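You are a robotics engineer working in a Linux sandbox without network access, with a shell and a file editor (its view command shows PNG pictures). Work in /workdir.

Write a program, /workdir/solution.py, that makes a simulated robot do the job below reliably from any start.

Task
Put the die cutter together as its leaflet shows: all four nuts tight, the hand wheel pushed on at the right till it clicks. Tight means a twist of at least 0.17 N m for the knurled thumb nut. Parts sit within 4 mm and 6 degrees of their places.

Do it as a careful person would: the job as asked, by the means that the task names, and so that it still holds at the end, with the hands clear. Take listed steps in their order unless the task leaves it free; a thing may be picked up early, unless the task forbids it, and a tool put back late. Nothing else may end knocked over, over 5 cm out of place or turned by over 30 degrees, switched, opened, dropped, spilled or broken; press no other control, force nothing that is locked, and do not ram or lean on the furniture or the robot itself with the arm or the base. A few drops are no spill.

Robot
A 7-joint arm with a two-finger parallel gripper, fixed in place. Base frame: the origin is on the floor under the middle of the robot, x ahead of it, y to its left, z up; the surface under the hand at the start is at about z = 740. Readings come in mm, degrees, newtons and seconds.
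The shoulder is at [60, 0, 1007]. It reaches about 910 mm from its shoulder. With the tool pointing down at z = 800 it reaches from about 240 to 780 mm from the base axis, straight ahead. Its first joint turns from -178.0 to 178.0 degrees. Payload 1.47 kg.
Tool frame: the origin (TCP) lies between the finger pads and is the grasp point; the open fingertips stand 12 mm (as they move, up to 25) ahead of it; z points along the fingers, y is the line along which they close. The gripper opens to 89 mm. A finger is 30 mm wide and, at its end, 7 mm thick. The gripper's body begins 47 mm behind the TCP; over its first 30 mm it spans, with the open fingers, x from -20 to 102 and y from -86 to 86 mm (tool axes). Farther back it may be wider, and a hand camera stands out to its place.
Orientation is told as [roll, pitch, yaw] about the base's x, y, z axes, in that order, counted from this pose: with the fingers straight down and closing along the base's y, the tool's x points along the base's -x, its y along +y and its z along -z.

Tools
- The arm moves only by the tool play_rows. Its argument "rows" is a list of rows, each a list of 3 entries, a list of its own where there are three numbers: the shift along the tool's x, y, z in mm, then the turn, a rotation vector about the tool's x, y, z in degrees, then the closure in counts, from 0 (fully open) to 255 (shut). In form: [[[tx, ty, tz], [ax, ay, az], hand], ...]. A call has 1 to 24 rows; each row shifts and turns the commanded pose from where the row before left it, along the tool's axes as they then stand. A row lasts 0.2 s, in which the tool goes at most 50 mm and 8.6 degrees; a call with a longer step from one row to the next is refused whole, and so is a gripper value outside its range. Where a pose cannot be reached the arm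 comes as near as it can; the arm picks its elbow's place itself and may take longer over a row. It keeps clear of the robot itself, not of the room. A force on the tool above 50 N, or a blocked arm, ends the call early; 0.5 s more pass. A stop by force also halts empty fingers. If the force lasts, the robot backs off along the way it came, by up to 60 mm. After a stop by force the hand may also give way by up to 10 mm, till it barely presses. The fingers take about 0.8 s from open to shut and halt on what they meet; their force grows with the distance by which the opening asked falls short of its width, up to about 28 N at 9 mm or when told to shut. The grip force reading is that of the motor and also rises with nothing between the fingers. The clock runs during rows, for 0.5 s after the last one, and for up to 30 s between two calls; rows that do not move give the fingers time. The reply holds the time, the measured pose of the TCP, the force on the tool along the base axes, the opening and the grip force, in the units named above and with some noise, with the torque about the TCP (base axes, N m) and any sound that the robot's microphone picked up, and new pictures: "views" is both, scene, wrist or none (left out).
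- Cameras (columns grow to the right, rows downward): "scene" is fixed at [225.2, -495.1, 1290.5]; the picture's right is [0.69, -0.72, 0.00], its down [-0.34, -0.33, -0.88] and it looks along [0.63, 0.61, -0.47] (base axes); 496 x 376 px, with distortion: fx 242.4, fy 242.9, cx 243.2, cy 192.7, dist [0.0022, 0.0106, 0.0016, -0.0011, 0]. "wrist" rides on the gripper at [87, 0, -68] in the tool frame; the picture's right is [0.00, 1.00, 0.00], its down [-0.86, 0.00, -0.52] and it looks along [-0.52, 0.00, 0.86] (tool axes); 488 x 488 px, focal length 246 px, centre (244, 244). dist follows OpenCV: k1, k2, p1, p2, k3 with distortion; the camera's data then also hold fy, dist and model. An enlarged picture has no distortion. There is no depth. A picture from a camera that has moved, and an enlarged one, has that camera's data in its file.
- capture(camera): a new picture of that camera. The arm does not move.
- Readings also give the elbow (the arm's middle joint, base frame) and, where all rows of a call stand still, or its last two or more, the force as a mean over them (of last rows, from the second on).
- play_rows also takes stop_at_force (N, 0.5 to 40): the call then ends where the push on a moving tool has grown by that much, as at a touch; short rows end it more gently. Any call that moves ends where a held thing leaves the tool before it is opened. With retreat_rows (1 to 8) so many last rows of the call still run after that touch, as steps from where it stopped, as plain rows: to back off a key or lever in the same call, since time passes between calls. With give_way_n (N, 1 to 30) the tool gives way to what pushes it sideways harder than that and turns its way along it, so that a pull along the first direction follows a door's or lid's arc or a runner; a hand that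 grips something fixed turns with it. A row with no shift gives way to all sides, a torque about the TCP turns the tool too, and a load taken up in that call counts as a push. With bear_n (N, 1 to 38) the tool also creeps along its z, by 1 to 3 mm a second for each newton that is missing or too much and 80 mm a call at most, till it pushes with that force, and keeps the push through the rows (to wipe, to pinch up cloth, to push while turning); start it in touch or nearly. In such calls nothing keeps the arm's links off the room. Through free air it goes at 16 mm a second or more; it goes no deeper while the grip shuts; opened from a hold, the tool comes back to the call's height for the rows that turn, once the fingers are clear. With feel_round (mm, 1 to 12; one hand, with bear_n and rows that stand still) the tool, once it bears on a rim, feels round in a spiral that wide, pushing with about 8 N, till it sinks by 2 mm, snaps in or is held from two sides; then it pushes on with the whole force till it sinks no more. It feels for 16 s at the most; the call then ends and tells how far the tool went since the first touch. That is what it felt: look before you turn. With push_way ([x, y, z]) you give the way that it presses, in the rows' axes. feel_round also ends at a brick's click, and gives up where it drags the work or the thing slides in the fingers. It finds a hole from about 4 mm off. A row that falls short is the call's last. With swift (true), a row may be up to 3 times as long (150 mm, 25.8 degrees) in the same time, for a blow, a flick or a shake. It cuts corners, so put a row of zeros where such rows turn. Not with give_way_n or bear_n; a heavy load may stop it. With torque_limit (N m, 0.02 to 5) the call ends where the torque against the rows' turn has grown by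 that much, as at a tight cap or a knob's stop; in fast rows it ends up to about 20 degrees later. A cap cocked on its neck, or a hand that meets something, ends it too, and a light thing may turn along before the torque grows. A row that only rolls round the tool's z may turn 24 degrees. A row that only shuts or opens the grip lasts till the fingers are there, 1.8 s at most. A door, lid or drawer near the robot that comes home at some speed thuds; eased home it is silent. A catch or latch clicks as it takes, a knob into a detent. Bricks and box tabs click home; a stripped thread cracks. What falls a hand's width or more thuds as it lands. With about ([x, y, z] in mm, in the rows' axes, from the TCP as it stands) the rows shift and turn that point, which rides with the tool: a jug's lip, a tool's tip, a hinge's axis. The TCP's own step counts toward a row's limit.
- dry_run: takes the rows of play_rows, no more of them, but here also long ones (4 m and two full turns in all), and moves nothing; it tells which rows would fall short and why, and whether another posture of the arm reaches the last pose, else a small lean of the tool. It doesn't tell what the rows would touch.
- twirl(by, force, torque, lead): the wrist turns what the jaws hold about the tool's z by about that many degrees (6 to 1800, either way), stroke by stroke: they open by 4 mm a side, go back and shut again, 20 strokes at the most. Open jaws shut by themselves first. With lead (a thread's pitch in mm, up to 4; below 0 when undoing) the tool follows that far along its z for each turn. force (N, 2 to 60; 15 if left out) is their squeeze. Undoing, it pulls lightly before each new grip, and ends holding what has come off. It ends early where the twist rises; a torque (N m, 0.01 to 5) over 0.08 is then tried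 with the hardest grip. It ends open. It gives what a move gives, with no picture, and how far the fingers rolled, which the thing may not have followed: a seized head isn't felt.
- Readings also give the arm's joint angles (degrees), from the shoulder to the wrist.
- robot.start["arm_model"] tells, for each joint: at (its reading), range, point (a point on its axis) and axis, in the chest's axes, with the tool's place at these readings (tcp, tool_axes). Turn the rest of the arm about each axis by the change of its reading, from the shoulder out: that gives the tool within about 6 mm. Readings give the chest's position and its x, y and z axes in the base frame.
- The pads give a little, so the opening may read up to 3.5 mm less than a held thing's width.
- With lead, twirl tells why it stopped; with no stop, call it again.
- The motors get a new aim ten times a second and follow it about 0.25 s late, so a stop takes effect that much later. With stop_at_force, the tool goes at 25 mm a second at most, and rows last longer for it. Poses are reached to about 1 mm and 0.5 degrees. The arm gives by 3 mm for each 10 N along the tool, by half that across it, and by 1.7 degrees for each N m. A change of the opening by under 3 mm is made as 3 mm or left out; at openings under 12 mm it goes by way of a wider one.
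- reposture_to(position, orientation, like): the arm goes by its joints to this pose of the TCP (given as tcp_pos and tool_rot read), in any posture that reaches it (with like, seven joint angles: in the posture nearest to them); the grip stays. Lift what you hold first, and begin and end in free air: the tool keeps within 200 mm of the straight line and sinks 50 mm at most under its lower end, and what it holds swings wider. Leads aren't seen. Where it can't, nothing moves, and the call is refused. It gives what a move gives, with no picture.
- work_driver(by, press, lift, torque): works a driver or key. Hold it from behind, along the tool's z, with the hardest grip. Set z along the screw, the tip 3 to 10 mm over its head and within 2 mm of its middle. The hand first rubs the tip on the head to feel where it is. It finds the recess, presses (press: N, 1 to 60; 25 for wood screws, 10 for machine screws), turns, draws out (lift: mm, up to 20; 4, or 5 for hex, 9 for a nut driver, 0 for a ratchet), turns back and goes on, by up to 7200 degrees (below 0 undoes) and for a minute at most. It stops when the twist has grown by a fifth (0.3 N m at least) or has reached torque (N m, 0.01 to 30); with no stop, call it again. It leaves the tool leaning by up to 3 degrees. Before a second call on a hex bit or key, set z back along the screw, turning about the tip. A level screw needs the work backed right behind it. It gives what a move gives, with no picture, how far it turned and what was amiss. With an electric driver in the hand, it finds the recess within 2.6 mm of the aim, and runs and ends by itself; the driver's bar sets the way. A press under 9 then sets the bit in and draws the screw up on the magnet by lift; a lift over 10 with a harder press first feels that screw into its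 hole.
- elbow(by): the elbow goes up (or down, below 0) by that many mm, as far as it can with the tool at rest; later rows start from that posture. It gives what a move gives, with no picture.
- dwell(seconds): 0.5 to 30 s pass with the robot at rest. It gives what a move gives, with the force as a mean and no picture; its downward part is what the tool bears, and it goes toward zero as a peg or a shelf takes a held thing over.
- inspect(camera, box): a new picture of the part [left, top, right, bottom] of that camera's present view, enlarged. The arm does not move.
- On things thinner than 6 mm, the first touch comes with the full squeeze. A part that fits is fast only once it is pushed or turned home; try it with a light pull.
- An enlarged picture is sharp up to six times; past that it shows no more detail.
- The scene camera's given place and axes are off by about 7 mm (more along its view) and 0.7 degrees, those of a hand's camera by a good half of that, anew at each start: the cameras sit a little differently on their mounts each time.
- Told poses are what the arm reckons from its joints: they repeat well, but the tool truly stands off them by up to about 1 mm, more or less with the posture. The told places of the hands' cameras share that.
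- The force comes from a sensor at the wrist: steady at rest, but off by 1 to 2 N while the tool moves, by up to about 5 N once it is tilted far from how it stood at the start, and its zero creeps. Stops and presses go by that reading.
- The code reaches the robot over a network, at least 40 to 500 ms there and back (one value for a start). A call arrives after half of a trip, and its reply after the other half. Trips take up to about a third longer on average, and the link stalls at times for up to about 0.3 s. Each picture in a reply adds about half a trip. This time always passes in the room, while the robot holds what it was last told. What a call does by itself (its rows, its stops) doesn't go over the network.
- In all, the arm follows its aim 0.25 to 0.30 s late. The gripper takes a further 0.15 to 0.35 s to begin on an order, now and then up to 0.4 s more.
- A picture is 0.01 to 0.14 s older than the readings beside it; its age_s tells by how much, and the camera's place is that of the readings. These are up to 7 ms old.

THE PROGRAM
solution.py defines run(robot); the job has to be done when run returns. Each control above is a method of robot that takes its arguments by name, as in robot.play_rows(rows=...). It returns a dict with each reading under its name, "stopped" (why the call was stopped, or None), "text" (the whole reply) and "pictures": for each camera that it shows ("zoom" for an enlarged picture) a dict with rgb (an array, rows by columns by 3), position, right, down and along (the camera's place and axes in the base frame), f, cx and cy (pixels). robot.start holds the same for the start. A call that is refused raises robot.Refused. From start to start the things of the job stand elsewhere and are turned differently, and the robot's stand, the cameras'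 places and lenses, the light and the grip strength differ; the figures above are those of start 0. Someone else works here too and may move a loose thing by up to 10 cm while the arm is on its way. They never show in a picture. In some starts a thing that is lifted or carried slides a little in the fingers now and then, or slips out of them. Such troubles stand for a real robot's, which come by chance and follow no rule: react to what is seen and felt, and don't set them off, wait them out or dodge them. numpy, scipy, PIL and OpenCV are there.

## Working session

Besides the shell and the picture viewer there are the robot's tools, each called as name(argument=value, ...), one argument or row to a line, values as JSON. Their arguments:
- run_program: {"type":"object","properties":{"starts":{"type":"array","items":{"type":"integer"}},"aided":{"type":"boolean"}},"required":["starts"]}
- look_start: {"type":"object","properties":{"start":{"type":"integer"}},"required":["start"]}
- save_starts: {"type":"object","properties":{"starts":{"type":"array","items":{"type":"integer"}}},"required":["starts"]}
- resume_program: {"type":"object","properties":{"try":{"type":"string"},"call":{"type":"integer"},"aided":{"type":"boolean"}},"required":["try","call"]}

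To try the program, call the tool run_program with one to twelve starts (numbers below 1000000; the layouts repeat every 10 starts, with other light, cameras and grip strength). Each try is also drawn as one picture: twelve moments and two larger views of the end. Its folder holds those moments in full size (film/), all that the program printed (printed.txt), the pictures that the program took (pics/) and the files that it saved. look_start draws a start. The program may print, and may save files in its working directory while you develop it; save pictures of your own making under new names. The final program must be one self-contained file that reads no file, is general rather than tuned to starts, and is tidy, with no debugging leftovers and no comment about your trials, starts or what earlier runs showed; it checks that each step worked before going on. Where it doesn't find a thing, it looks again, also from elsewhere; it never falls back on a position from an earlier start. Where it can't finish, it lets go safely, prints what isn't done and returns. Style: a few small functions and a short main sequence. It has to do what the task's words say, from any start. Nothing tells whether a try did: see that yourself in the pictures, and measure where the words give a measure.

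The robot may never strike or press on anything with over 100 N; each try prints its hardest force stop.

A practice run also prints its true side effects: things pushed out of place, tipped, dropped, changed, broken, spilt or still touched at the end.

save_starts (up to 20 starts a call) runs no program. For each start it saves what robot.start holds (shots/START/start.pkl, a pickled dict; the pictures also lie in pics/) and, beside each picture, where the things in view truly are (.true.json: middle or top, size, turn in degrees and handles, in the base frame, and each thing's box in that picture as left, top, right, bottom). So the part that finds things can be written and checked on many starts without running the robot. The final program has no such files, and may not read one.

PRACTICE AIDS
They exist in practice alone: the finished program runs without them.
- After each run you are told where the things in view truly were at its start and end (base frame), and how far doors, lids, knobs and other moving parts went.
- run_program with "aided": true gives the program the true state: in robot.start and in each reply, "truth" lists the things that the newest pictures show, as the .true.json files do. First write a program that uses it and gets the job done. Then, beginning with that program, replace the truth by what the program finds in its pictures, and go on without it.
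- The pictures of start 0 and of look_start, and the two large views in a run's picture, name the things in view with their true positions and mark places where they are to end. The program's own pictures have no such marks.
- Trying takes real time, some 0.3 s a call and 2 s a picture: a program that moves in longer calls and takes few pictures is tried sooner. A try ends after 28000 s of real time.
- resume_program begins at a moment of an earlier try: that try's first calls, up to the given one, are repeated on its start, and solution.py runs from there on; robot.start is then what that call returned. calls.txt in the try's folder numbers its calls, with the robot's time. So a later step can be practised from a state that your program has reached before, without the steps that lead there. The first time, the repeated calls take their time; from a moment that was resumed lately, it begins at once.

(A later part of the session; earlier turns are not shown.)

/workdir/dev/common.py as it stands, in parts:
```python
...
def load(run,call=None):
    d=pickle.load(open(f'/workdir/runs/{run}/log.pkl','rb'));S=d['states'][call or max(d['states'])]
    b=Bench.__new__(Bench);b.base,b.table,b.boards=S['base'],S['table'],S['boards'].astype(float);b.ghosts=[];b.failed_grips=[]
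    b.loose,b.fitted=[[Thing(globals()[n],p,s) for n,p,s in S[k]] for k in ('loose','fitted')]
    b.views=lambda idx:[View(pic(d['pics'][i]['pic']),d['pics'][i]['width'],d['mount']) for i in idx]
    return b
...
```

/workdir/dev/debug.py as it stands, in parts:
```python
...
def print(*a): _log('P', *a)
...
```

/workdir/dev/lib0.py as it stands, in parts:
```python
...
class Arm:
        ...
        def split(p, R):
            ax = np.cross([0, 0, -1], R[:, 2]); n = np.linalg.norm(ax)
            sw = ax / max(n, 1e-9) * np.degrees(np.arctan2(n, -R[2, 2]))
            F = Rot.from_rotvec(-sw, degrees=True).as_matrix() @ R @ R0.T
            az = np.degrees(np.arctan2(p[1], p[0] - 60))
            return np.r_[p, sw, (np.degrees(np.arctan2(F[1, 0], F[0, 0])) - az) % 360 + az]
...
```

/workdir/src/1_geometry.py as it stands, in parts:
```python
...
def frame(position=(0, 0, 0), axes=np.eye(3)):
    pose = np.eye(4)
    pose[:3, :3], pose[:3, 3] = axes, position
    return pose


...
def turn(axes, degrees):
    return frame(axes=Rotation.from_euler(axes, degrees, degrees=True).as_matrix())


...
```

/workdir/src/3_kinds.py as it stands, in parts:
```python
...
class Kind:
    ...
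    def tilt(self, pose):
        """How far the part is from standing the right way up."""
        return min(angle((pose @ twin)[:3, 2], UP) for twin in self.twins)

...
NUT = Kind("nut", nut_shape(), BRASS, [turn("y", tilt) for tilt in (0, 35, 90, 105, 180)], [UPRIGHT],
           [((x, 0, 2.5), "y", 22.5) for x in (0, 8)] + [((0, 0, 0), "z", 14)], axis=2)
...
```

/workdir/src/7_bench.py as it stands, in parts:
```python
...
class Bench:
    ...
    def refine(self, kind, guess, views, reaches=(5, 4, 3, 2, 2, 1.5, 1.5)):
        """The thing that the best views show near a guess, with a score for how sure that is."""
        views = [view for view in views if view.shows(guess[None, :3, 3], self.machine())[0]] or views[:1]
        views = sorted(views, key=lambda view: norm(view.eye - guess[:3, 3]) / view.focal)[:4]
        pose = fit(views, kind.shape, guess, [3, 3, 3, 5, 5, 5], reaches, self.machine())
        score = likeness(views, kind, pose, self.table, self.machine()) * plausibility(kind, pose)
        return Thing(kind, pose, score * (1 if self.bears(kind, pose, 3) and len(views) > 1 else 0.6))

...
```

```bash
cd /workdir; cat src/7_bench.py src/8_plan.py
```

```text
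# ------------------------------------------------------------------ what is on the table

SURE, CERTAIN = 0.45, 0.65
LEVELS = TABLE, BOARD + 2
BASE_VIEWS = (90, 0, 230), (90, 25, 290), (180, -20, 230), (180, 0, 290), (270, 25, 260), (270, 0, 210)


class Thing:
    def __init__(self, kind, pose, score=1.0):
        self.kind, self.pose, self.score = kind, pose, score

    @property
    def place(self):
        return self.pose[:3, 3]

    def overlaps(self, other):
        points = apply(inv(other.pose) @ self.pose, body_points(self.kind))
        return np.mean(other.kind.shape.distance(points) < 0) > 0.05 or norm(self.place - other.place) < 12


class Bench:
    """The cutter's base, the parts on it, the parts still loose, and the boards they lie on."""

    def __init__(self, arm):
        self.arm, self.base, self.table, self.boards = arm, None, None, None
        self.loose, self.fitted, self.ghosts, self.failed_grips = [], [], [], []

    def survey(self):
        """Finds the base and the parts."""
        for aside in 0, 6, -6:
            views = sweep(self.arm, aside)
            self.table = table_colour(views)
            self.base = find_base(self.arm, views, self.table)
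            if self.base is not None:
                return self.take_stock(views)
        raise Missing("the cutter's base was not found")

    def machine(self):
        return [(BASE, self.base)] + [(thing.kind.shape, thing.pose) for thing in self.fitted]

    def take_stock(self, views):
        """Finds the boards and every part that is still to be fitted."""
        low, high = np.array([270, self.base[1, 3] - 400]), np.array([880, self.base[1, 3] + 540])
        relief = Relief(views, low, high, self.table, self.machine())
        wood = ndimage.binary_opening(relief.painted(WOOD, BOARD) > 0.4, iterations=3)
        wood = ndimage.binary_closing(wood, np.ones((31, 31)))
        self.boards = np.insert(relief.cells[::2, ::2][wood[::2, ::2]], 2, BOARD, axis=1)
        needed = [kind for kind, _ in STEPS[len(self.fitted):]]
        found = [thing for kind in dict.fromkeys(needed)
                 for thing in self.find(kind, needed.count(kind), relief, views)]
        self.loose = []
        for thing in sorted(found, key=lambda thing: -thing.score):
            if thing.kind in needed and thing.score > 0.33 and not any(map(thing.overlaps, self.loose)):
                self.loose.append(thing)
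                needed.remove(thing.kind)

    def find(self, kind, count, relief, views):
        """Things that may be parts of that kind; it goes on till so many are beyond doubt."""
        things, certain = [], []
        for guess in relief.guesses(kind, kind.rests, LEVELS)[:30 + 15 * count]:
            if len(certain) < count and not any(map(Thing(kind, guess).overlaps, certain)):
                thing = self.refine(kind, guess, views)
                thing.score *= 0.7 ** sum(ghost.kind is kind and ghost.overlaps(thing) for ghost in self.ghosts)
                things.append(thing)
                if thing.score > CERTAIN and not any(map(thing.overlaps, certain)):
                    certain.append(thing)
        return things

    def refine(self, kind, guess, views, reaches=(5, 4, 3, 2, 2, 1.5, 1.5)):
        """The thing that the best views show near a guess, with a score for how sure that is."""
        views = [view for view in views if view.shows(guess[None, :3, 3], self.machine())[0]] or views[:1]
        views = sorted(views, key=lambda view: norm(view.eye - guess[:3, 3]) / view.focal)[:4]
        pose = fit(views, kind.shape, guess, [3, 3, 3, 5, 5, 5], reaches, self.machine())
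        score = likeness(views, kind, pose, self.table, self.machine()) * plausibility(kind, pose)
        return Thing(kind, pose, score * (1 if self.bears(kind, pose, 3) and len(views) > 1 else 0.6))

    def bears(self, kind, pose, slack):
        """Whether a part in that pose would lie on the table or the cutter, neither in it nor in the air."""
        skin, lowest = apply(pose, kind.shape.skin()), kind.lowest(pose)
        gap = min(shape.distance(apply(inv(place), skin)).min() for shape, place in self.machine())
        return gap > -slack and lowest > TABLE - 4 and (gap < slack or lowest < BOARD + 12)

    def best(self, kind, guesses, views):
        """The best match near any of the guesses, leaving out parts known to be others."""
        things = [self.refine(kind, guess, views) for guess in guesses]
        things = [thing for thing in things if not any(map(thing.overlaps, self.loose + self.fitted))]
        return max(things, key=lambda thing: thing.score, default=Thing(kind, guesses[0], 0))

    def search(self, near, views, radius, tries):
        """The best match for a thing that lies on the table within so many mm of where it was."""
        relief = Relief(views, near.place[:2] - radius, near.place[:2] + radius, self.table, self.machine())
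        return self.best(near.kind, [near.pose] + relief.guesses(near.kind, near.kind.rests, LEVELS)[:tries], views)

    def search_fallen(self, near, views, radius, tries):
        """The best match for a thing that may lie any way round, and on the cutter too."""
        relief = Relief(views, near.place[:2] - radius, near.place[:2] + radius, self.table, ())
        guesses = relief.guesses(near.kind, near.kind.tumbles(), np.arange(TABLE, TABLE + STUD_TOP + 8, 8))
        guesses = islice((guess for guess in guesses if self.bears(near.kind, guess, 6)), tries)
        return self.best(near.kind, [near.pose, *guesses], views)

    def cloud(self, centre, radius=190):
        """Points on everything near a place that the hand has to keep off."""
        things = self.machine() + [(thing.kind.shape, thing.pose) for thing in self.loose]
        leaflet = grid(np.arange(0, 330, 8), np.arange(-260, 260, 8)).reshape(-1, 2) @ [[0.55, 0, 0.83], [0, 1, 0]]
        points = np.vstack([self.boards, apply(self.base @ shift(x=225), leaflet)]
                           + [apply(pose, shape.skin()) for shape, pose in things])
        return points[norm(points[:, :2] - centre[:2], axis=1) < radius]


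def sweep(arm, aside):
    """Views of the whole table, from places that lie so many degrees further round."""
    views = []
    for radius, bearings, side in ((350, range(-46, 65, 22), 90), (520, range(58, -43, -20), 270),
                                   (665, range(-34, 60, 13), 90)):
        for bearing in np.add(bearings, aside):
            views.append(arm.look_from(tool_pose(polar(bearing, radius, 950), bearing + side)))
    return views


def table_colour(views):
    points = grid(np.arange(300, 440, 6), np.arange(-200, 400, 6), [TABLE]).reshape(-1, 3)
    return np.median(np.vstack([view.colours(points[None])[0][view.shows(points)] for view in views]), 0)


def find_base(arm, views, table):
    """Finds the cutter's base as the largest teal patch, and sets the camera right by it."""
    relief = Relief(views, (350, -300), (750, 400), table, ())
    teal = ndimage.gaussian_filter(relief.painted(TEAL, TABLE + 24), 20)[40:-40, 40:-40]
    spot = relief.cells[40:-40, 40:-40][np.unravel_index(teal.argmax(), teal.shape)]
    middle, close = np.r_[spot, TABLE + 60], []
    for yaw, lean, distance in BASE_VIEWS:
        tool = tool_pose((0, 0, 0), yaw) @ turn("y", -lean)
        close.append(arm.look_from(shift(*middle - apply(tool @ CAMERA @ turn("x", 10), distance * UP)) @ tool,
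                                   middle, 230))
    guesses = [shift(*spot + (x, y), TABLE) @ turn("z", yaw) for x, y, yaw in product((-12, 0, 12), repeat=3)]
    guesses = [fit(close[::2], BASE, guess, [9, 9, 0.01, 0.01, 0.01, 9], (12, 10, 8)) for guess in guesses]
    guess = min(guesses, key=lambda pose: misfit(close, pose))
    base, mount = calibrate(close + [view for view in views if norm(view.eye - middle) < 330], guess)
    if support(close, BASE, base) > SURE:
        arm.mount = mount
        for view in views:
            view.camera = view.told @ mount
        return base


def misfit(views, base):
    """How far the edges seen lie from the base's outline, on average."""
    found = [find_edges(view, BASE, base, 12, ())[2:] for view in views]
    return np.mean(np.concatenate([np.where(clear > 0.5, np.abs(offset), 12) for offset, clear in found]))



# ------------------------------------------------------------------ choosing how to take a part

ACROSS = {"x": turn("z", 90), "y": turn("z", 0), "z": turn("x", 90)}


class Grip:
    """A pose of the tool in a part's frame, and how deep the part then sits between the pads."""

    def __init__(self, kind, pinch, flip, lean, beyond, gap):
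        middle, axis, self.width = pinch
        self.opening = min(round(self.width + 2 * gap), 88)
        self.pose = (frame(middle) @ ACROSS[axis] @ turn("z", flip) @ turn("y", lean) @ DOWN
                     @ shift(z=beyond - fingertip(self.width)))
        points = apply(inv(self.pose), kind.shape.skin(2.0))
        x, _, z = points[np.abs(np.abs(points[:, 1]) - self.width / 2) < 0.3].T
        self.bite = np.minimum(15 - np.abs(x), fingertip(self.width) - z).max(initial=0)
        self.fits = self.bite > 4 and hand_shape(self.opening).distance(points[::3]).min() > 2
        self.cost = 3 * (kind.pinches.index(pinch) - min(self.bite, 10) - gap)


@cache
def grips(kind, for_fitting):
    pinches, leans = (kind.pinches[:1], kind.leans) if for_fitting else (kind.pinches, range(-180, 180, 15))
    depths = (5, 3, 1.2) if for_fitting else (8, 6, 4, 2.5, 1, 0, -2, -5, -8)
    every = [Grip(kind, *choice) for choice in product(pinches, (0, 180), leans, depths, (6.5, 3.5))]
    return [grip for grip in every if grip.fits]


def headroom(tool, width):
    """How far the hand stays above the table."""
    return apply(tool, hand_shape(round(width)).skin(999))[:, 2].min() - TABLE


def clearance(tool, widths, cloud):
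    """The least gap between the hand, at those openings, and the cloud or the table, which it may come nearer to."""
    x, y, z = apply(inv(tool), cloud).T
    points = np.column_stack([x, y, z])[(np.abs(y) < 95) & (z < 30) & (np.abs(x) < np.where(z < -42, 120, 25))]
    return min(min(hand_shape(round(width)).distance(points).min(initial=5), headroom(tool, width) + 1)
               for width in widths)


def backed_off(tool, distance):
    """The tool drawn back along its pads, as steeply upward as that goes."""
    return shift(*distance * unit(UP - tool[2, 1] * tool[:3, 1])) @ tool


def has_room(part, grip, cloud):
    """Whether the hand can come down to that grip and shut."""
    tool = part @ grip.pose
    return (clearance(tool, (grip.width, grip.opening), cloud) > 1.5
            and all(clearance(backed_off(tool, distance), [grip.opening], cloud) > 1.5 for distance in (12, 30, 50)))


def shortfall(tool, width, cloud):
    """How far above that pose the tool has to let go to keep off the cutter; None if that is too far."""
    return next((rise for rise in np.arange(0, 11, 0.5)
                 if clearance(shift(z=rise) @ tool, (width, width + 6), cloud) > 1.2), None)


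def lean_of(tool):
    return angle(tool[:3, 2], -UP)


def twist(tool):
    """How far the last joint is turned from the middle of its range."""
    return abs(tool_numbers(tool)[3] - azimuth(tool[:3, 3]) - 180)


def is_handy(tool):
    """Whether the tool points more or less down, with the fingers more or less side by side."""
    return tool[2, 2] < -0.47 and abs(tool[2, 1]) < 0.65


def awkwardness(tool):
    return lean_of(tool) * (1 + lean_of(tool) / 60) + 120 * abs(tool[2, 1])


def pickups(bench, thing, for_fitting):
    """Reachable ways to take a thing, as (cost, grip, pose of the part that the grip refers to)."""
    for twin, grip in product(thing.kind.twins, grips(thing.kind, for_fitting)):
        tool = thing.pose @ twin @ grip.pose
        if is_handy(tool) and reachable(tool):
            failures = sum(np.abs(difference(tool, failed)).max() < 10 for failed in bench.failed_grips)
            yield awkwardness(tool) + twist(tool) / 30 + grip.cost + 50 * failures, grip, thing.pose @ twin


def plan_fitting(bench, thing, seat):
    """A grip that takes the thing from where it lies straight to its seat, if there is one."""
    around, machine = bench.cloud(thing.place), bench.cloud(seat[:3, 3])
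    options = [(cost + 2 * awkwardness(seat @ grip.pose) + twist(seat @ grip.pose) / 15, grip, part)
               for cost, grip, part in pickups(bench, thing, True) if reachable(seat @ grip.pose)]
    for _, grip, part in sorted(options, key=lambda option: option[0]):
        if has_room(part, grip, around) and shortfall(seat @ grip.pose, grip.width, machine) is not None:
            return grip, part, None


def free_spot(bench):
    """The roomiest place on the table within easy reach."""
    spots = grid(np.arange(360, 500, 10), np.arange(-200, 400, 10), [TABLE]).reshape(-1, 3)
    spots = spots[norm(spots[:, :2] - SHOULDER[:2], axis=1) < 480]
    return spots[KDTree(bench.cloud(spots.mean(0), 600)[:, :2]).query(spots[:, :2])[0].argmax()]


def settings(kind):
    """Ways to set a part down, the best first: at rest, or tipped so that it settles upright."""
    def settles(rest):
        skin = apply(rest, kind.shape.skin())
        lever = skin[skin[:, 2].argmin()] - skin.mean(0)
        return lever[:2] @ unit(rest[:2, 2]) > -0.2 * lever[2]

    tipped = [turn(axis, degrees) for degrees in (25, 60) for axis in "xy"]
    rests = kind.rests + [rest for rest in tipped if kind.tilt(rest) > 20 and settles(rest)]
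    return [kind.lying(rest, TABLE) for rest in sorted(rests, key=kind.tilt)]


def release(setting, grip):
    """What it costs to let go of a part in that setting, and the pose, raised as far as the hand needs."""
    tool = setting @ grip.pose
    rise = max(0, 1 - headroom(tool, grip.width)) if is_handy(tool) else np.inf
    return (awkwardness(tool) + 5 * rise, shift(z=rise) @ setting) if rise < 12 else None


def plan_transfer(bench, thing):
    """A grip and a place to put the thing down, as nearly upright as one move can get it."""
    kind, spot = thing.kind, free_spot(bench)
    around, there = bench.cloud(thing.place), bench.cloud(spot)
    picks = list(pickups(bench, thing, False))
    places = [shift(*spot[:2]) @ turn("z", azimuth(spot) + yaw + flip)
              for yaw in (0, 30, -30, 60, -60, 90) for flip in (0, 180)]
    for setting in settings(kind):
        ends = {grip: release(setting, grip) for grip in grips(kind, False)}
        options = [(cost + ends[grip][0], grip, part) for cost, grip, part in picks if ends[grip]]
        for _, grip, part in sorted(options, key=lambda option: option[0]):
            if has_room(part, grip, around):
                for goal in [place @ ends[grip][1] for place in places]:
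                    if reachable(goal @ grip.pose) and has_room(goal, grip, there):
                        return grip, part, goal
```

```bash
cd /workdir; cat src/9_job.py; cat dev/build.py dev/inject.py dev/common.py dev/sub.py
```

```text
# ------------------------------------------------------------------ finding and taking a part

def span(kind):
    return norm(np.ptp(kind.shape.skin(), axis=0))


def views_of(arm, place, size, turns=(135, 225)):
    """Enlarged views of so many mm round a place, from several sides."""
    poses = [tool_pose((*place[:2], OVER_ALL + 12), azimuth(place) + turned) @ shift(y=-45) for turned in turns]
    return [arm.look_from(within_reach(pose), place, size) for pose in poses]


def look_round(bench, last):
    """Looks for a thing round about the place where it was last known to be; gives the views too."""
    arm, kind = bench.arm, last.kind
    views = views_of(arm, np.r_[last.place[:2], TABLE + 50], 300, range(60, 301, 60))
    found = bench.search(last, views, 130, 40)
    if found.score < CERTAIN:
        found = max(found, bench.search_fallen(last, views, 100, 150), key=lambda thing: thing.score)
    views += views_of(arm, found.place, span(kind) + 45)
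    return bench.best(kind, [found.pose], views), views


def locate(bench, kind):
    """Finds a loose part of that kind: where it was last seen, round about there, or anywhere."""
    for aside in 5, -5, 9, -9:
        last = next((thing for thing in bench.loose if thing.kind is kind), Thing(kind, bench.base, 0))
        bench.loose = [thing for thing in bench.loose if thing is not last]
        if last.score:
            views = views_of(bench.arm, last.place, span(kind) + 45)
            found = bench.search(last, views, 24, 10)
            if found.score > SURE:
                return found, views
            bench.ghosts.append(last)
        found, views = look_round(bench, last)
        if found.score > SURE:
            return found, views
        bench.take_stock(sweep(bench.arm, aside))
    raise Missing(f"the {kind.name} was not found")


def take(bench, thing, views, grip, part):
    """Takes the thing with that grip and lifts it."""
    arm, kind = bench.arm, thing.kind
    arm.open_to(grip.opening)
    arm.travel(backed_off(part @ grip.pose, 50))
    view = arm.look(thing.place, span(kind) + 30)
    part = bench.refine(kind, part, views + [view], (2, 1.5, 1, 1)).pose
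    if likeness([view], kind, part, bench.table, bench.machine()) < 0.5 * thing.score:
        raise Trouble(f"the {kind.name} is no longer where it was")
    tool = part @ grip.pose
    bench.failed_grips.append(tool)
    if not arm.glide(tool, 4, stop_at_force=8):
        arm.settle(tool)
    if np.abs(difference(arm.pose, tool)).max() > 3:
        arm.move(backed_off(tool, 50), 10)
        raise Trouble(f"the hand did not get down to the {kind.name}")
    arm.open_to(0)
    arm.rest()
    if not -4.5 < arm.width - grip.width < 2.5:
        arm.open_to(grip.opening)
        arm.move(backed_off(tool, 50), 10)
        raise Trouble(f"the fingers missed the {kind.name}")
    arm.load = Thing(kind, inv(grip.pose))
    among_studs = norm(thing.place[:2] - bench.base[:2, 3]) < 100
    if arm.glide(shift(z=max(30, among_studs * (TABLE + STUD_TOP - kind.lowest(part)))) @ tool, 5, stop_at_force=20):
        let_go(arm)
        raise Trouble(f"the {kind.name} did not come free")
    bench.failed_grips.pop()


def see_load(arm):
    """Looks how the load sits in the fingers: it can slide along the pads and swivel between them."""
    load, shape = arm.load, arm.load.kind.shape
    view = arm.look(apply(arm.pose, load.place), span(load.kind) + 15)
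    tool, across = view.told @ inv(CAMERA), np.abs(load.pose[1, :3])
    spread, pads = np.r_[2 - 1.7 * across, 0.15 + 3 * across], shift(z=fingertip(arm.width) - 5)
    slips = [(0, 0, 0), (0, 5, 0), (0, 10, 0), (5, 2, 0), (-5, 2, 0), (0, 2, 8), (0, 2, -8), (0, 2, 18), (0, 2, -18)]
    fits = [fit([view], shape, tool @ pads @ shift(x, 0, z) @ turn("y", swivel) @ inv(pads) @ load.pose, spread,
                (4, 3, 2, 1.5, 1, 0.7, 0.7)) for x, z, swivel in slips]
    scores = [support([view], shape, pose) for pose in fits]
    best = 0 if scores[0] > max(scores) - 0.04 else np.argmax(scores)
    arm.load = Thing(load.kind, inv(tool) @ fits[best], scores[best])
    return arm.load.pose


def let_go(arm):
    arm.load = None
    arm.open_to(min(arm.width + 7, 89))
    arm.rest()
    arm.move(backed_off(arm.pose, 40), 10)


def put_down(bench, goal):
    """Sets the load down on the table."""
    arm, kind = bench.arm, bench.arm.load.kind
    arm.travel(shift(z=50) @ goal @ inv(arm.load.pose))
    tool = goal @ inv(see_load(arm))
    if not arm.glide(shift(z=7) @ tool, 4, stop_at_force=5):
        arm.glide(shift(z=-2) @ tool, 1, stop_at_force=3)
    let_go(arm)
    bench.loose.insert(0, Thing(kind, goal))


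def fetch(bench, kind, place):
    """Gets a part into the hand, ready for its place, if need be by way of a free spot on the table."""
    for _ in range(6):
        thing, views = locate(bench, kind)
        plan = plan_fitting(bench, thing, bench.base @ place) or plan_transfer(bench, thing)
        if not plan:
            raise Trouble(f"the {kind.name} cannot be reached")
        grip, part, goal = plan
        take(bench, thing, views, grip, part)
        if goal is None:
            return
        put_down(bench, goal)
    raise Trouble(f"the {kind.name} could not be stood upright")


def free_hand(bench):
    """Sets down what the hand still holds."""
    arm = bench.arm
    if arm.load:
        spot, held = free_spot(bench), arm.pose @ arm.load.pose
        rest = turn("z", azimuth(spot) - azimuth(held[:3, 3])) @ frame(axes=held[:3, :3])
        put_down(bench, shift(*spot[:2]) @ arm.load.kind.lying(rest, TABLE))


# ------------------------------------------------------------------ fitting a part

def line_up(bench, place, away):
    """Holds the load that far away from its place and looks at it and the base; gives the tool's goal."""
    arm = bench.arm
    arm.travel(away @ bench.base @ place @ inv(arm.load.pose))
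    hold = see_load(arm)
    view = arm.look(apply(bench.base, 90 * UP), 170)
    others = bench.machine()[1:] + [(arm.load.kind.shape, arm.pose @ hold)]
    base = fit([view], BASE, bench.base, [0.4, 0.4, 0.1, 0.01, 0.01, 0.1], (2, 1.5, 1, 0.7), others)
    tool = base @ place @ inv(hold)
    if shortfall(tool, round(arm.width), bench.cloud(base[:3, 3])) is None:
        raise Trouble(f"the {arm.load.kind.name} sits askew in the fingers")
    return tool


def sink(arm, goal):
    """Slides the load down to a pose; tells whether it got there."""
    for _ in range(4):
        if arm.pose[2, 3] > goal[2, 3] + 6:
            arm.glide(shift(z=4) @ goal, 4, stop_at_force=12)
    if arm.pose[2, 3] < goal[2, 3] + 8:
        arm.glide(shift(z=-0.5) @ goal, 1, stop_at_force=6)
    return arm.pose[2, 3] < goal[2, 3] + 2.5


def lower_on(bench, place):
    """Lowers the load over or between the studs to its place."""
    arm, kind = bench.arm, bench.arm.load.kind
    entry = STUD_TOP - kind.lowest(place)
    for attempt in range(4):
        tool = line_up(bench, place, shift(z=entry + 14))
        short = shortfall(tool, round(arm.width), bench.cloud(bench.base[:3, 3]))
        arm.settle(shift(z=entry + 3) @ tool)
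        if arm.glide(shift(z=max(entry - 5, 0)) @ tool, 1, stop_at_force=4) and attempt:
            arm.play(np.zeros((2, 6)), bear_n=5, feel_round=3)
        if arm.pose[2, 3] < tool[2, 3] + entry - 2 and sink(arm, shift(z=short) @ tool):
            return let_go(arm)
        arm.move(shift(z=entry + 14) @ tool, 5)
    raise Trouble(f"the {kind.name} does not go down to its place")


def push_on(bench, place):
    """Pushes the wheel onto its shaft till it clicks, or else holds against a light pull."""
    arm, way = bench.arm, bench.base[:3, 1]
    out, arm.clicked = shift(*-21 * way), False
    for _ in range(3):
        tool = line_up(bench, place, shift(z=8) @ out)
        arm.settle(out @ tool)
        arm.glide(shift(*way) @ tool, 1, stop_at_force=5)
        if not arm.clicked:
            arm.play(np.zeros((2, 6)), bear_n=35, feel_round=3, push_way=(way @ arm.pose[:3, :3]).tolist())
        if arm.clicked or arm.glide(out @ arm.pose, 1, stop_at_force=4):
            return let_go(arm)
    raise Trouble("the hand wheel does not click on")


def sits(bench, kind, place):
    """Looks whether a part sits at that place on the base."""
    seat, slack = bench.base @ place, 3.5 if kind is NUT else 2.8
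    views = views_of(bench.arm, seat[:3, 3], span(kind) + 45)
    pose = fit(views, kind.shape, seat, [1, 1, 1, 3, 3, 3], (4, 3, 2, 1.5, 1, 1), bench.machine())
    error = difference(seat, pose)
    return (likeness(views, kind, pose, bench.table, bench.machine()) > SURE
            and norm(error[:3]) < slack and norm(error[3:]) < 1.8 * slack)


def fit_part(bench, kind, place):
    """Brings a part to its place, starting afresh where something goes wrong."""
    for _ in range(12):
        try:
            free_hand(bench)
            fetch(bench, kind, place)
            (push_on if kind is WHEEL else lower_on)(bench, place)
        except Trouble as trouble:
            print(f"Trying again: {trouble}.")
        if not bench.arm.load:
            lost = Thing(kind, bench.arm.pose, 0)
            if sits(bench, kind, place):
                return
            bench.loose.insert(0, lost)
    raise Trouble(f"the {kind.name} could not be fitted")


def twirl(arm, degrees, torque, **options):
    """Turns the nut between the fingers; tells whether the twist rose to that torque."""
    return "torque asked" in arm.act("twirl", by=degrees, torque=torque, force=15, **options)


def tighten(bench, place):
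    """Runs down a nut that was set on its stud, tightens it and tries the twist once more."""
    arm, home = bench.arm, shift(z=-THREAD) @ place
    tcp = apply(bench.base @ home, 22 * UP)
    arm.open_to(34)
    arm.travel(tool_pose(tcp + 30 * UP, 180))
    for rise in 5, 2.5, 1, 1, 1, 1, 1:
        arm.move(tool_pose(tcp + rise * UP, tool_numbers(arm.pose)[3]), 5)
        if twirl(arm, 1800, 0.2, lead=1):
            twirl(arm, 90, 0.28)
            if twirl(arm, 60, 0.2):
                break
    else:
        raise Trouble("a nut does not get tight")
    if not sits(bench, NUT, home):
        raise Trouble("a nut is stuck above the bridge")
    return home


def assemble(bench):
    for kind, place in STEPS[len(bench.fitted):]:
        fit_part(bench, kind, place)
        if kind is NUT:
            place = tighten(bench, place)
        bench.fitted.append(Thing(kind, bench.base @ place))


def stand_clear(bench):
    """Sets down what the hand may still hold and takes it away from the work."""
    for _ in range(3):
        with suppress(Trouble):
            free_hand(bench)
            return bench.arm.travel(tool_pose(polar(0, 350, 1000), 180))


def run(robot):
    bench = Bench(Arm(robot))
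    try:
        bench.arm.reposture(-30, 60)
        bench.survey()
        assemble(bench)
    except (Trouble, Missing) as trouble:
        left = ", ".join(kind.name for kind, _ in STEPS[len(bench.fitted):])
        print(f"Giving up: {trouble}. Not fitted: {left}.")
    stand_clear(bench)
import glob,sys,pickle
s=''.join(open(f).read() for f in sorted(glob.glob('/workdir/src/*.py')))
if 'final' not in sys.argv:
    for f in sys.argv[1:]:
        if '@' in f:
            r,c=f.split('@');st=pickle.load(open(f'/workdir/runs/{r}/log.pkl','rb'))['states']
            s+=f'\n_RESUME=({c},{pickle.dumps(st[int(c)])!r})\n'
        else: s+='\n'+open(f).read()
    s+='\nTRACE="'+open('/workdir/dev/trace.txt').read().strip()+'".split()\n'+open('/workdir/dev/debug.py').read()
open('/workdir/solution.py','w').write(s);compile(s,'s','exec')
# practice only: drops of its own, to exercise the recovery
import zlib as _zl
_line_up, _DONE, _RNG = line_up, set(), []
def line_up(bench, place, away):
    arm, n = bench.arm, len(bench.fitted)
    if not _RNG: _RNG.append(np.random.default_rng(_zl.crc32(np.ascontiguousarray(arm.robot.start['pictures']['wrist']['rgb']).tobytes()) if arm.robot.start.get('pictures') else 1))
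    rng = _RNG[0]
    if n not in _DONE:
        _DONE.add(n)
        if rng.random() < INJECT:
            goal = away @ bench.base @ place @ inv(arm.load.pose)
            height = OVER_STUDS + max(arm.hang(arm.pose), arm.hang(goal))
            a, b = tool_numbers(arm.pose), tool_numbers(goal)
            mode = 'table' if rng.random() < (0.5 if arm.load.kind is NUT else 0.12) else 'machine'
            if mode == 'machine':
                back = max(0, rng.uniform(-25, 95))
                m = b + (a - b) * min(1, back / norm((a - b)[:2]))
                arm.travel(tool_pose((*m[:2], height if back else b[2]), m[3], m[4:]))
            else:
                back, spot = 0, free_spot(bench)
                arm.travel(tool_pose((spot[0] + 40, spot[1], height), 180, (rng.choice([-55, 55]), 0, 0)))
            arm.open_to(min(arm.width + 14, 89))
            name, arm.load = arm.load.kind.name, None
            raise Trouble(f'INJECTED {mode} {back:.0f} step {n} {name}')
    return _line_up(bench, place, away)
INJECT = 0.3
import sys,pickle,glob,json,os,time
from PIL import Image, ImageDraw
for f in sorted(glob.glob('/workdir/src/*.py')): exec(compile(open(f).read(),f,'exec'))
np.set_printoptions(precision=2,suppress=True,linewidth=170)
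def draw(view,items,scale=1.5,col=(255,0,255)):
    im=cv2.resize(view.image.astype(np.uint8),None,fx=scale,fy=scale,interpolation=cv2.INTER_CUBIC)
    for k,(shape,T) in enumerate(items):
        P=apply(T,shape.outline(apply(inv(T),view.eye))[:,:3]);P=P[view.shows(P,items[:k]+items[k+1:])]
        for u in (view.project(P)+.5)*scale-.5: cv2.circle(im,(int(u[0]*16),int(u[1]*16)),14,col,-1,cv2.LINE_AA,4)
    return im
def sheet(ims,cols,path='/workdir/tmp/m.png'):
    ims=list(ims)
    while len(ims)%cols: ims.append(ims[0]*0)
    Image.fromarray(np.vstack([np.hstack(ims[i:i+cols]) for i in range(0,len(ims),cols)])).save(path)
def truth(s):
    seen={}
    for f in glob.glob(f'/workdir/shots/{s%10}/pics/*.true.json')+glob.glob(f'/workdir/shots/{s%10+10}/pics/*.true.json'):
        for t in json.load(open(f))['things']:
            if 'centre' in t and not any(k[0]==t['name'] and norm(np.subtract(k[1],t['centre']))<15 for k in seen): seen[(t['name'],tuple(t['centre']))]=t
    return list(seen.values())
B0={0:(565,31),1:(609,-20),2:(609,76),3:(609,80),4:(565,-68),5:(565,-20),6:(561,132),7:(609,-20),8:(565,32),9:(565,84)}
STARTS=[0,1,2,3,4,5,6,7,8,9,11,17]
def load(run,call=None):
    d=pickle.load(open(f'/workdir/runs/{run}/log.pkl','rb'));S=d['states'][call or max(d['states'])]
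    b=Bench.__new__(Bench);b.base,b.table,b.boards=S['base'],S['table'],S['boards'].astype(float);b.ghosts=[];b.failed_grips=[]
    b.loose,b.fitted=[[Thing(globals()[n],p,s) for n,p,s in S[k]] for k in ('loose','fitted')]
    b.views=lambda idx:[View(pic(d['pics'][i]['pic']),d['pics'][i]['width'],d['mount']) for i in idx]
    return b
def p6(T): return np.r_[T[:3, 3], Rotation.from_matrix(T[:3, :3]).as_euler('xyz', degrees=True)]
def pic(p): return p if 'rgb' in p else {**p,'rgb':cv2.imdecode(p['png'],1)}
import glob
def sub(a,b,f=None):
    fs=[x for x in ([f] if f else sorted(glob.glob('/workdir/src/*.py'))) if a in open(x).read()]
    assert len(fs)==1,(fs,a[:80]);s=open(fs[0]).read();assert s.count(a)==1,(s.count(a),a[:80]);open(fs[0],'w').write(s.replace(a,b))
def swap(start,end,new,f=None):
    fs=[x for x in ([f] if f else sorted(glob.glob('/workdir/src/*.py'))) if start in open(x).read()]
    assert len(fs)==1,(fs,start);s=open(fs[0]).read();a=s.index(start);b=s.index(end,a+1) if end else len(s);open(fs[0],'w').write(s[:a]+new+s[b:])
```

```bash
cd /workdir; cat dev/debug.py dev/trace.txt dev/t9.py dev/lv.py dev/rep.sh dev/lr.sh dev/at.sh; ls runs | tail -20; ls runs/018*101* | head; df -h . | tail -1
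```

```text
# ======================= practice only
import pickle as _pk, time as _tm, traceback as _tb
import warnings; warnings.simplefilter('ignore')
np.set_printoptions(precision=1, suppress=True, linewidth=200)
_LOG, _PICS, _R, _TRUTH = [], [], [None], [None]
def _p6(T): return np.r_[T[:3, 3], Rotation.from_matrix(T[:3, :3]).as_euler('xyz', degrees=True)]
def _show(x):
    if isinstance(x, np.ndarray): return str(_p6(x)) if x.shape == (4, 4) else str(x) if x.size < 13 else f'<{x.shape}>'
    if isinstance(x, Thing): return f'{x.kind.name}{_p6(x.pose)}s{x.score:.2f}'
    if isinstance(x, Kind): return x.name
    if isinstance(x, Grip): return f'grip(w{x.width} b{x.bite:.1f} {_p6(x.pose)})'
    if isinstance(x, View): return f'v{x.n}'
    if isinstance(x, (list, tuple)): return '(' + ' '.join(map(_show, x[:16])) + ')'
    if isinstance(x, (float, np.floating)): return f'{x:.2f}'
    if isinstance(x, range): return ''
    if isinstance(x, (Bench, Arm, Shape, Relief)): return ''
    return str(x)
def _log(*a): _LOG.append(' '.join(map(str, a)))
def _trace(owner, name, args=True):
    f = owner[name] if isinstance(owner, dict) else getattr(owner, name)
    def g(*a, **k):
        t = _tm.process_time()
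        try: r = f(*a, **k)
        except Trouble as e:
            _log(f'! {name}', 'TROUBLE', e); raise
        _log(f'> {name}', _show(a) if args else '', '=>', _show(r), f'cpu{_tm.process_time() - t:.0f}')
        return r
    owner.__setitem__(name, g) if isinstance(owner, dict) else setattr(owner, name, g)
_vi = View.__init__
def _view(self, picture, width, mount):
    _vi(self, picture, width, mount); self.n = len(_PICS)
    _PICS.append(dict(pic={**{k: v for k, v in picture.items() if k != 'rgb'}, 'png': cv2.imencode('.jpg', picture['rgb'], [cv2.IMWRITE_JPEG_QUALITY, 98, cv2.IMWRITE_JPEG_SAMPLING_FACTOR, cv2.IMWRITE_JPEG_SAMPLING_FACTOR_444])[1]}, width=width, mount=mount, fits=[], truth=_TRUTH[0])); _log('  view', self.n)
View.__init__ = _view
_fit = fit
def fit(views, shape, guess, spread, *a, **k):
    T = _fit(views, shape, guess, spread, *a, **k)
    name = next((n for n, v in globals().items() if isinstance(v, Kind) and v.shape is shape), 'BASE')
    for v in views:
        if len(_PICS[v.n]['fits']) < 40: _PICS[v.n]['fits'].append((name, T, guess, [w.n for w in views]))
    return T
class _Robot:
    def __init__(s, r): s.r, s.start, s.Refused, s.n = r, r.start, r.Refused, 0
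    def __getattr__(s, name):
        def call(**k):
            r = getattr(s.r, name)(**k); s.n += 1; _TRUTH[0] = r.get('truth')
            if 'tcp_pos' in r:
                o = {a: b for a, b in k.items() if a not in ('rows', 'views')}
                snd = [l for l in r['text'].split('\n') if 'sound' in l or 'hear' in l]
                _log(f'  #{s.n + _OFF} t{r["t"]:.0f}', name[:5], len(k.get('rows', ())), o or '', r['tcp_pos'], r['tool_rot'], 'F', r['wrist_force'], 'w', r['width'],
                     ('STOP ' + r['stopped'][:90]) if r['stopped'] else '', *snd, '| J', [round(j) for j in r['joint angles']])
            if name not in ('play_rows', 'inspect', 'capture', 'reposture_to') or set(k) - {'rows', 'views', 'stop_at_force', 'camera', 'box', 'position', 'orientation', 'like'}: _log('  TEXT', r['text'].replace('\n', ' | '))
            return r
        return call
for _n in TRACE: 
    if _n in globals(): _trace(globals(), _n)
_trace(Bench, 'search'); _trace(Bench, 'search_fallen')
import sys as _sys
_lk = likeness
def likeness(views, kind, pose, *a):
    r = _lk(views, kind, pose, *a); f = _sys._getframe(1)
    if f.f_code.co_name in ('take', 'sits'): _log('> likeness', f.f_code.co_name, kind.name, f'{r:.2f}', _show(f.f_locals.get('error', '')))
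    return r
if 'see_load' in globals():
    _sl = see_load
    def see_load(arm):
        a = arm.load.pose; r = _sl(arm); _log('> slide', arm.load.kind.name, difference(inv(a), inv(r)), f's{arm.load.score:.2f}', 'grip', arm.now['grasp_force']); return r
def print(*a): _log('P', *a)
_ts = Bench.take_stock
def _stock(self, views):
    _R[0] = self; _ts(self, views); _log('> stock', *[_show(t) + '\n     ' for t in self.loose])
Bench.take_stock = _stock
_STATES, _N = {}, [None]
def _name(kind): return next(n for n, v in globals().items() if v is kind)
def _snap(b, **more):
    _STATES[_N[0].n + _OFF] = dict(base=b.base, table=b.table, mount=b.arm.mount, offset=b.arm.offset, closure=b.arm.closure, boards=b.boards.astype(np.int16),
        loose=[(_name(t.kind), t.pose, t.score) for t in b.loose], fitted=[(_name(t.kind), t.pose, t.score) for t in b.fitted], **more)
    _log('= state', _N[0].n + _OFF, len(b.fitted))
_lr = look_round
def look_round(bench, last):
    _snap(bench, last=(_name(last.kind), last.pose), first=len(_PICS)); return _lr(bench, last)
_fetch = fetch
def fetch(bench, kind, *a):
    _snap(bench); return _fetch(bench, kind, *a)
_as = assemble
def assemble(bench):
    try: _as(bench)
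    finally: _snap(bench)
_OFF = 0
if '_RESUME' in globals():
    _OFF = _RESUME[0]; _S = _pk.loads(_RESUME[1])
    def _init(self):
        arm = self.arm; self.base, self.table, self.boards = _S['base'], _S['table'], _S['boards'].astype(float)
        arm.mount, arm.offset, arm.closure = _S['mount'], _S['offset'], _S['closure']; _R[0] = self
        self.loose, self.fitted = [[Thing(globals()[n], p, s) for n, p, s in _S[k]] for k in ('loose', 'fitted')]
        self.ghosts = []
        Arm.reposture = _rp
    Bench.survey = _init; _rp = Arm.reposture; Arm.reposture = lambda *a: None
_run = run
def run(robot):
    _N[0] = _Robot(robot)
    try: _run(_N[0])
    except Exception: _log(_tb.format_exc()); _sys.stdout.write(_tb.format_exc()[-120:])
    _log('cpu', _tm.process_time())
    open('log.txt', 'w').write('\n'.join(_LOG) + '\n')
    b = _R[0]
    _pk.dump(dict(pics=_PICS, base=b and b.base, table=b and b.table, mount=b and b.arm.mount, states=_STATES), open('log.pkl', 'wb'))
find_base plan_fitting plan_transfer take see_load line_up put_down lower_on sink sits twirl tighten push_on locate look_round
exec(open('/workdir/dev/common.py').read())
D=[(load(f'018_start{r}',c),idx,T) for r,c,idx,T in pickle.load(open('tmp/nuts.pkl','rb'))]
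def variants(kind,step):
    out=[UPRIGHT]
    for a in product(range(0,360,step),repeat=3):
        R=turn('xyz',a)
        if ((R@kind.twins)[:,:3,:3].reshape(-1,9)@np.array(out)[:,:3,:3].reshape(-1,9).T).max()<1+2*np.cos(np.radians(step*.8)): out.append(R)
    return out
rng=np.random.default_rng(0)
for step,reaches in ((45,(4,3,2,1.5,1,1,.7)),(30,(3,2,1.5,1,1,.7)),(45,(3,3,2,2,2,1.5,1.5,1,1,.7))):
  VS=variants(NUT,step);print(step,reaches,len(VS))
  for b,idx,T0 in D:
    V=b.views(idx);t=time.time();g=shift(*T0[:3,3]+rng.normal(0,1,3))@frame(axes=Rotation.random(random_state=rng).as_matrix())
    T=sorted([b.refine(NUT,g@R,V,reaches) for R in VS],key=lambda t:-t.score)
    first=T[0]
    T=sorted([b.refine(NUT,t.pose,V,(2,1.5,1,1,.7)) for t in T[:6]],key=lambda t:-t.score)
    wrong=max([t.score for t in T if angle(t.pose[:3,2],T0[:3,2])>25],default=0)
    print('  ',round(NUT.tilt(T0)),f'first {first.score:.2f} {angle(first.pose[:3,2],T0[:3,2]):.0f} then {T[0].score:.2f} {angle(T[0].pose[:3,2],T0[:3,2]):.0f}deg {norm(T[0].place-T0[:3,3]):.1f}mm wrong {wrong:.2f} {time.time()-t:.0f}s',end=';\n' if 0 else ';')
  print()
# lv.py RUN: the look_round states; lv.py cols scale RUN:CALL:k ... : pictures k of these with the result drawn
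exec(open('/workdir/dev/common.py').read())
import re
if len(sys.argv)==2:
    d=pickle.load(open(f'runs/{sys.argv[1]}/log.pkl','rb'))
    for c,S in d['states'].items():
        if 'first' in S:
            name={'TALL':'tall','SHORT':'short','CAP':'cap','PLATE':'plate','BRIDGE':'bridge','NUT':'nut','WHEEL':'wheel','DRIVE':'drive','STEEL':'steel'}[S['last'][0]]
            T={(tuple(t['centre']),t.get('yaw'),t.get('tilt')) for p in d['pics'][S['first']:S['first']+5] for t in p.get('truth') or [] if name in t['name'] and 'centre' in t}
            print(c,S['last'][0],len(S['fitted']),'pic',S['first'],S['last'][1][:2,3].round(),sorted(T,key=lambda t:norm(np.array(t[0][:2])-S['last'][1][:2,3]))[:2])
else:
    ims=[]
    for a in sys.argv[3:]:
        r,i=a.split(':');d=pickle.load(open(glob.glob(f'runs/*{r}/log.pkl')[-1],'rb'))
        for i in eval(f'[{i}]'):
            p=d['pics'][i];v=View(pic(p['pic']),p['width'],d['mount']);im=cv2.resize(pic(p['pic'])['rgb'],None,fx=float(sys.argv[2]),fy=float(sys.argv[2]),interpolation=cv2.INTER_AREA);im=cv2.resize(im,(int(488*float(sys.argv[2])),)*2);cv2.putText(im,f'{r}:{i}',(4,16),0,.5,(255,255,0));ims.append(im)
    sheet(ims,int(sys.argv[1]))
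#!/bin/bash
# rep.sh RUNPREFIX: troubles and how far each start got
for d in /workdir/runs/$1_start*; do echo "== $(basename $d) $(grep '^= state' $d/log.txt | tail -1) $(grep -o 'grip [0-9.]*$' $d/log.txt | head -1)"; awk '/^  #/{c=$1} /^P /{print "  " c, $0} /^[A-Za-z<>_.]*(Trouble|Error)/{print "  END", $0}' $d/log.txt | cut -c1-${2:-140}; done
#!/bin/bash
# lr.sh RUN: troubles, wide searches and plans
awk '/^  #/{c=$1} /^P /{print c, $0} /^> (search_fallen|look_round|plan_transfer|plan_fitting)/{s=$0; sub(/\(.*\) =>/,"=>",s); if ($2=="look_round") {lr=1; sub(/\(v[v0-9 ]*\)/,"",s); print "   ",s} else if ($2=="search_fallen") print "   ",s; else if (lr && s !~ /None cpu/ || lr && $2=="plan_transfer") {print "   ",s; lr=0}} /^> search .* 130 40/{s=$0; sub(/\(.*\) =>/,"=>",s); print "   ",s}' /workdir/runs/$1/log.txt | sed -e 's/  */ /g' -e 's/\[ /[/g' -e 's/Trying again: //' -e 's/\.[0-9]\([] ]\)/\1/g' -e 's/\. / /g' -e 's/\.\]/]/g' | cut -c1-${2:-170}
#!/bin/bash
# at.sh RUN FROM TO [width]: log lines between two calls
awk -v a=$2 -v b=$3 '/^  #/{c=substr($1,2)+0} c>=a && c<=b' /workdir/runs/$1/log.txt | grep -v -E "^  view|TEXT|^> (search|stock)|^      |^  File|^    |^Trace" | sed -e 's/play_ //' -e "s/{'stop_at_force': /sf{/" -e 's/  */ /g' -e 's/, /,/g' -e 's/\[ /[/g' -e 's/ cpu[0-9]*//' -e 's/STOP stopped in/STOP/' | cut -c1-${4:-190}
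010_start5
011_start4
012_start4
013_start4
014_start4
015_start4
017_start20
017_start21
017_start22
017_start23
017_start25
017_start27
017_start28
017_start29
018_start100
018_start101
018_start102
018_start103
018_start104
018_start105
calls.txt
film
film.png
log.pkl
log.txt
pics
printed.txt
solution.py
/dev/vda        252G  3.7G   78G   5% /
```

View /workdir/start0/pics/000_scene.png

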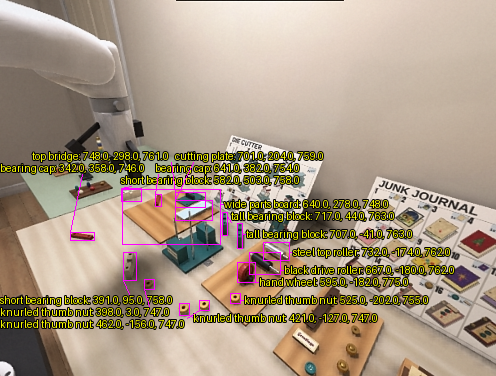

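```bash
cd /workdir; cat > dev/t10.py <<'E'
exec(open('/workdir/dev/common.py').read())
import re
for run in sorted(glob.glob('runs/017_start*')):
    run=os.path.basename(run);b=load(run);L=open(f'runs/{run}/log.txt').read()
    out=[]
    for m in re.finditer(r'> locate \( nut\) => \(nut\[([^\]]*)\]s([\d.]+) \(([v\d ]+)\)',L):
        p=np.array(m[1].split(),float);idx=[int(x[1:]) for x in m[3].split()]
        V=b.views(idx);T=frame(p[:3])@turn('xyz',p[3:]);b.fitted=b.fitted[:10]
        t=b.refine(NUT,T,V,(3,2,1.5,1,1,.7));t2=b.refine(NUT,T,V);u=b.refine(NUT,T@turn('x',180),V)
        out.append(f'{m[2]}>{t2.score:.2f}/{t.score:.2f}(t{NUT.tilt(t.pose):.0f} flip {u.score:.2f})')
    print(run,*out)
E
python dev/t10.py; grep -m2 '> locate ( nut' runs/017_start20/log.txt
```

```text
017_start20 0.75>0.85/0.86(t0 flip 0.54) 0.64>0.77/0.76(t0 flip 0.52) 0.79>0.85/0.86(t0 flip 0.52) 0.81>0.80/0.82(t2 flip 0.47)
017_start21
017_start22 0.83>0.91/0.90(t1 flip 0.55) 0.82>0.75/0.75(t1 flip 0.45) 0.74>0.79/0.78(t1 flip 0.52) 0.78>0.77/0.77(t1 flip 0.49)
017_start23 0.81>0.79/0.78(t0 flip 0.45) 0.75>0.82/0.81(t0 flip 0.52) 0.67>0.78/0.76(t0 flip 0.50) 0.63>0.75/0.75(t38 flip 0.38) 0.70>0.74/0.74(t1 flip 0.51)
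017_start25 0.82>0.79/0.81(t0 flip 0.42) 0.76>0.80/0.79(t0 flip 0.48) 0.69>0.79/0.80(t1 flip 0.49) 0.72>0.80/0.77(t1 flip 0.51)
017_start27
017_start28
017_start29
> locate ( nut) => (nut[399.1   2.3 747.4  -1.1  -0.6   9. ]s0.75 (v104 v105)) cpu2
> locate ( nut) => (nut[ 422.5 -128.4  747.2    0.7   -1.8    9. ]s0.64 (v113 v114)) cpu2
```

```bash
cd /workdir; bash dev/lr.sh 018_start101 | head -70
```

```text
#149 P INJECTED machine 56 step 1 tall block.
 > search => tall block[548 -124 753 85 -6 32]s0.85 cpu6
 > look_round => (tall block[549 -124 754 84 -6 32 ]s0.86 ) cpu6
 > plan_transfer => (grip(w76 b10 [-0 -14 21 180 -60 90 ]) [549 -124 754 -84 6 -148 ] [360 190 763 0 0 32]) cpu13
#304 P INJECTED machine 50 step 3 cutting plate.
 > search => cutting plate[708 57 751 7 -4 147]s0.87 cpu5
 > look_round => (cutting plate[708 57 751 7 -4 147]s0.87 ) cpu5
 > plan_transfer => (grip(w58 b4 [64 0 22 180 -15 180 ]) [708 57 751 7 -4 147] [360 190 743 0 0 -147]) cpu6
#375 P the cutting plate slipped out of the fingers.
 > search => cutting plate[447 122 742 0 -0 21]s0.85 cpu3
 > look_round => (cutting plate[447 122 742 0 -0 21]s0.84 ) cpu4
 > plan_fitting => (grip(w58 b4 [0 -0 20 180 0 -0]) [447 122 742 0 -0 21] None) cpu0
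#461 P the short block slipped out of the fingers.
 > search => short block[763 -33 758 -180 -0 156]s0.67 cpu6
 > look_round => (short block[763 -33 758 180 -0 156]s0.75 ) cpu7
 > plan_transfer => (grip(w14 b15 [0 0 -19 0 0 180 ]) [763 -33 758 180 -0 156] [360 190 758 -180 0 -147]) cpu3
#593 P INJECTED machine 95 step 4 short block.
 > search => short block[560 93 752 78 2 -171]s0.81 cpu7
 > look_round => (short block[560 94 753 77 2 -171]s0.85 ) cpu7
 > plan_transfer => (grip(w76 b10 [0 13 21 -180 -45 -90 ]) [560 94 753 77 2 -171] [360 190 758 0 0 32]) cpu1
#817 P INJECTED machine 10 step 7 cap.
 > search => cap[569 128 754 4 -0 95]s0.81 cpu3
 > look_round => (cap[570 128 754 1 -0 95]s0.94 ) cpu3
 > plan_fitting => (grip(w14 b9 [0 -0 21 180 0 -0 ]) [570 128 754 1 -0 95] None) cpu0
#862 P the cap slipped out of the fingers.
 > search => cap[563 139 754 -0 -0 71]s0.85 cpu4
 > look_round => (cap[563 139 754 -0 -0 71]s0.91 ) cpu4
 > plan_fitting => (grip(w14 b9 [0 -0 21 180 0 -0 ]) [563 139 754 -0 -0 71] None) cpu0
 > search => cap[820 37 746 -1 -0 121]s0.79 cpu4
 > look_round => (cap[819 37 746 0 -0 121]s0.87 ) cpu5
 > plan_transfer => (grip(w14 b8 [12 0 23 180 -30 180 ]) [819 37 746 0 -0 121] [360 190 747 0 0 -117]) cpu1
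#1079 P INJECTED machine 39 step 9 bridge.
 > search => bridge[453 -35 761 -2 8 134]s0.62 cpu6
 > search_fallen => bridge[485 -33 760 150 -0 55]s0.32 cpu159
 > look_round => (bridge[453 -34 763 -2 11 134]s0.83 ) cpu166
 > plan_fitting => (grip(w12 b14 [0 -0 23 180 0 -0 ]) [453 -34 763 2 -11 -45] None) cpu0
#1169 P INJECTED table 0 step 10 nut.
 > search => nut[396 190 916 126 -0 1]s0.00 cpu3
 > search_fallen => nut[396 190 916 126 -0 1]s0.00 cpu22
 > look_round => (nut[396 190 917 129 3 -4]s0.01 ) cpu25
 > plan_fitting => (grip(w22 b9 [0 -0 22 180 0 -0 ]) [553 -286 755 0 -1 -6 ] None) cpu0
#1476 P the nut slipped out of the fingers.
 > search => nut[521 37 754 -179 -3 -171 ]s0.50 cpu4
 > search_fallen => nut[521 38 754 0 2 0 ]s0.47 cpu26
 > look_round => (nut[521 37 751 -176 6 -170]s0.46 ) cpu30
 > plan_transfer => (grip(w22 b6 [-5 0 -20 0 -30 180 ]) [521 37 751 -175 -6 -51] [360 -160 761 -31 90 0 ]) cpu21
#1516 P the nut slipped out of the fingers.
 > search => nut[523 42 747 7 0 9 ]s0.53 cpu4
 > search_fallen => nut[523 42 747 7 0 9 ]s0.53 cpu30
 > look_round => (nut[522 42 747 12 4 9]s0.51 ) cpu35
 > plan_transfer => (grip(w22 b6 [13 -0 22 180 15 -0 ]) [522 42 747 -2 -13 129] [360 -160 747 0 0 -28]) cpu13
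#1551 P the nut is no longer where it was.
 > search => nut[521 43 751 177 89 136]s0.54 cpu4
 > search_fallen => nut[521 43 751 90 -0 48]s0.55 cpu29
 > look_round => (nut[522 43 751 84 0 50]s0.48 ) cpu34
 > plan_transfer => (grip(w22 b4 [-22 0 2 -0 90 0 ]) [522 43 751 70 74 31] [360 -160 750 0 60 151]) cpu72
#1592 P the nut slipped out of the fingers.
 > search => nut[529 42 749 8 27 -135]s0.69 cpu5
 > look_round => (nut[529 42 749 10 25 -136]s0.66 ) cpu5
 > plan_fitting => (grip(w22 b5 [0 -0 26 180 0 -0 ]) [529 42 749 4 -26 10] None) cpu0
#1637 P the nut slipped out of the fingers.
 > search => nut[635 96 747 3 28 -81]s0.64 cpu7
 > search_fallen => nut[635 97 747 29 0 0]s0.67 cpu37
 > look_round => (nut[635 96 748 27 0 0]s0.64 ) cpu44
 > plan_transfer => (grip(w22 b4 [-12 0 24 180 30 180 ]) [635 96 748 -0 27 -90 ] [360 -160 747 0 0 151]) cpu10
 > search => nut[356 -158 745 3 4 0]s0.50 cpu4
 > search_fallen => nut[356 -158 746 17 -5 124]s0.55 cpu26
 > look_round => (nut[355 -158 746 16 -6 123]s0.42 ) cpu31
 > plan_transfer => (grip(w22 b5 [-19 0 13 180 -60 -0 ]) [355 -158 751 179 88 -144] [360 210 752 0 0 95 ]) cpu7
#1931 P INJECTED machine 73 step 14 hand wheel.
```

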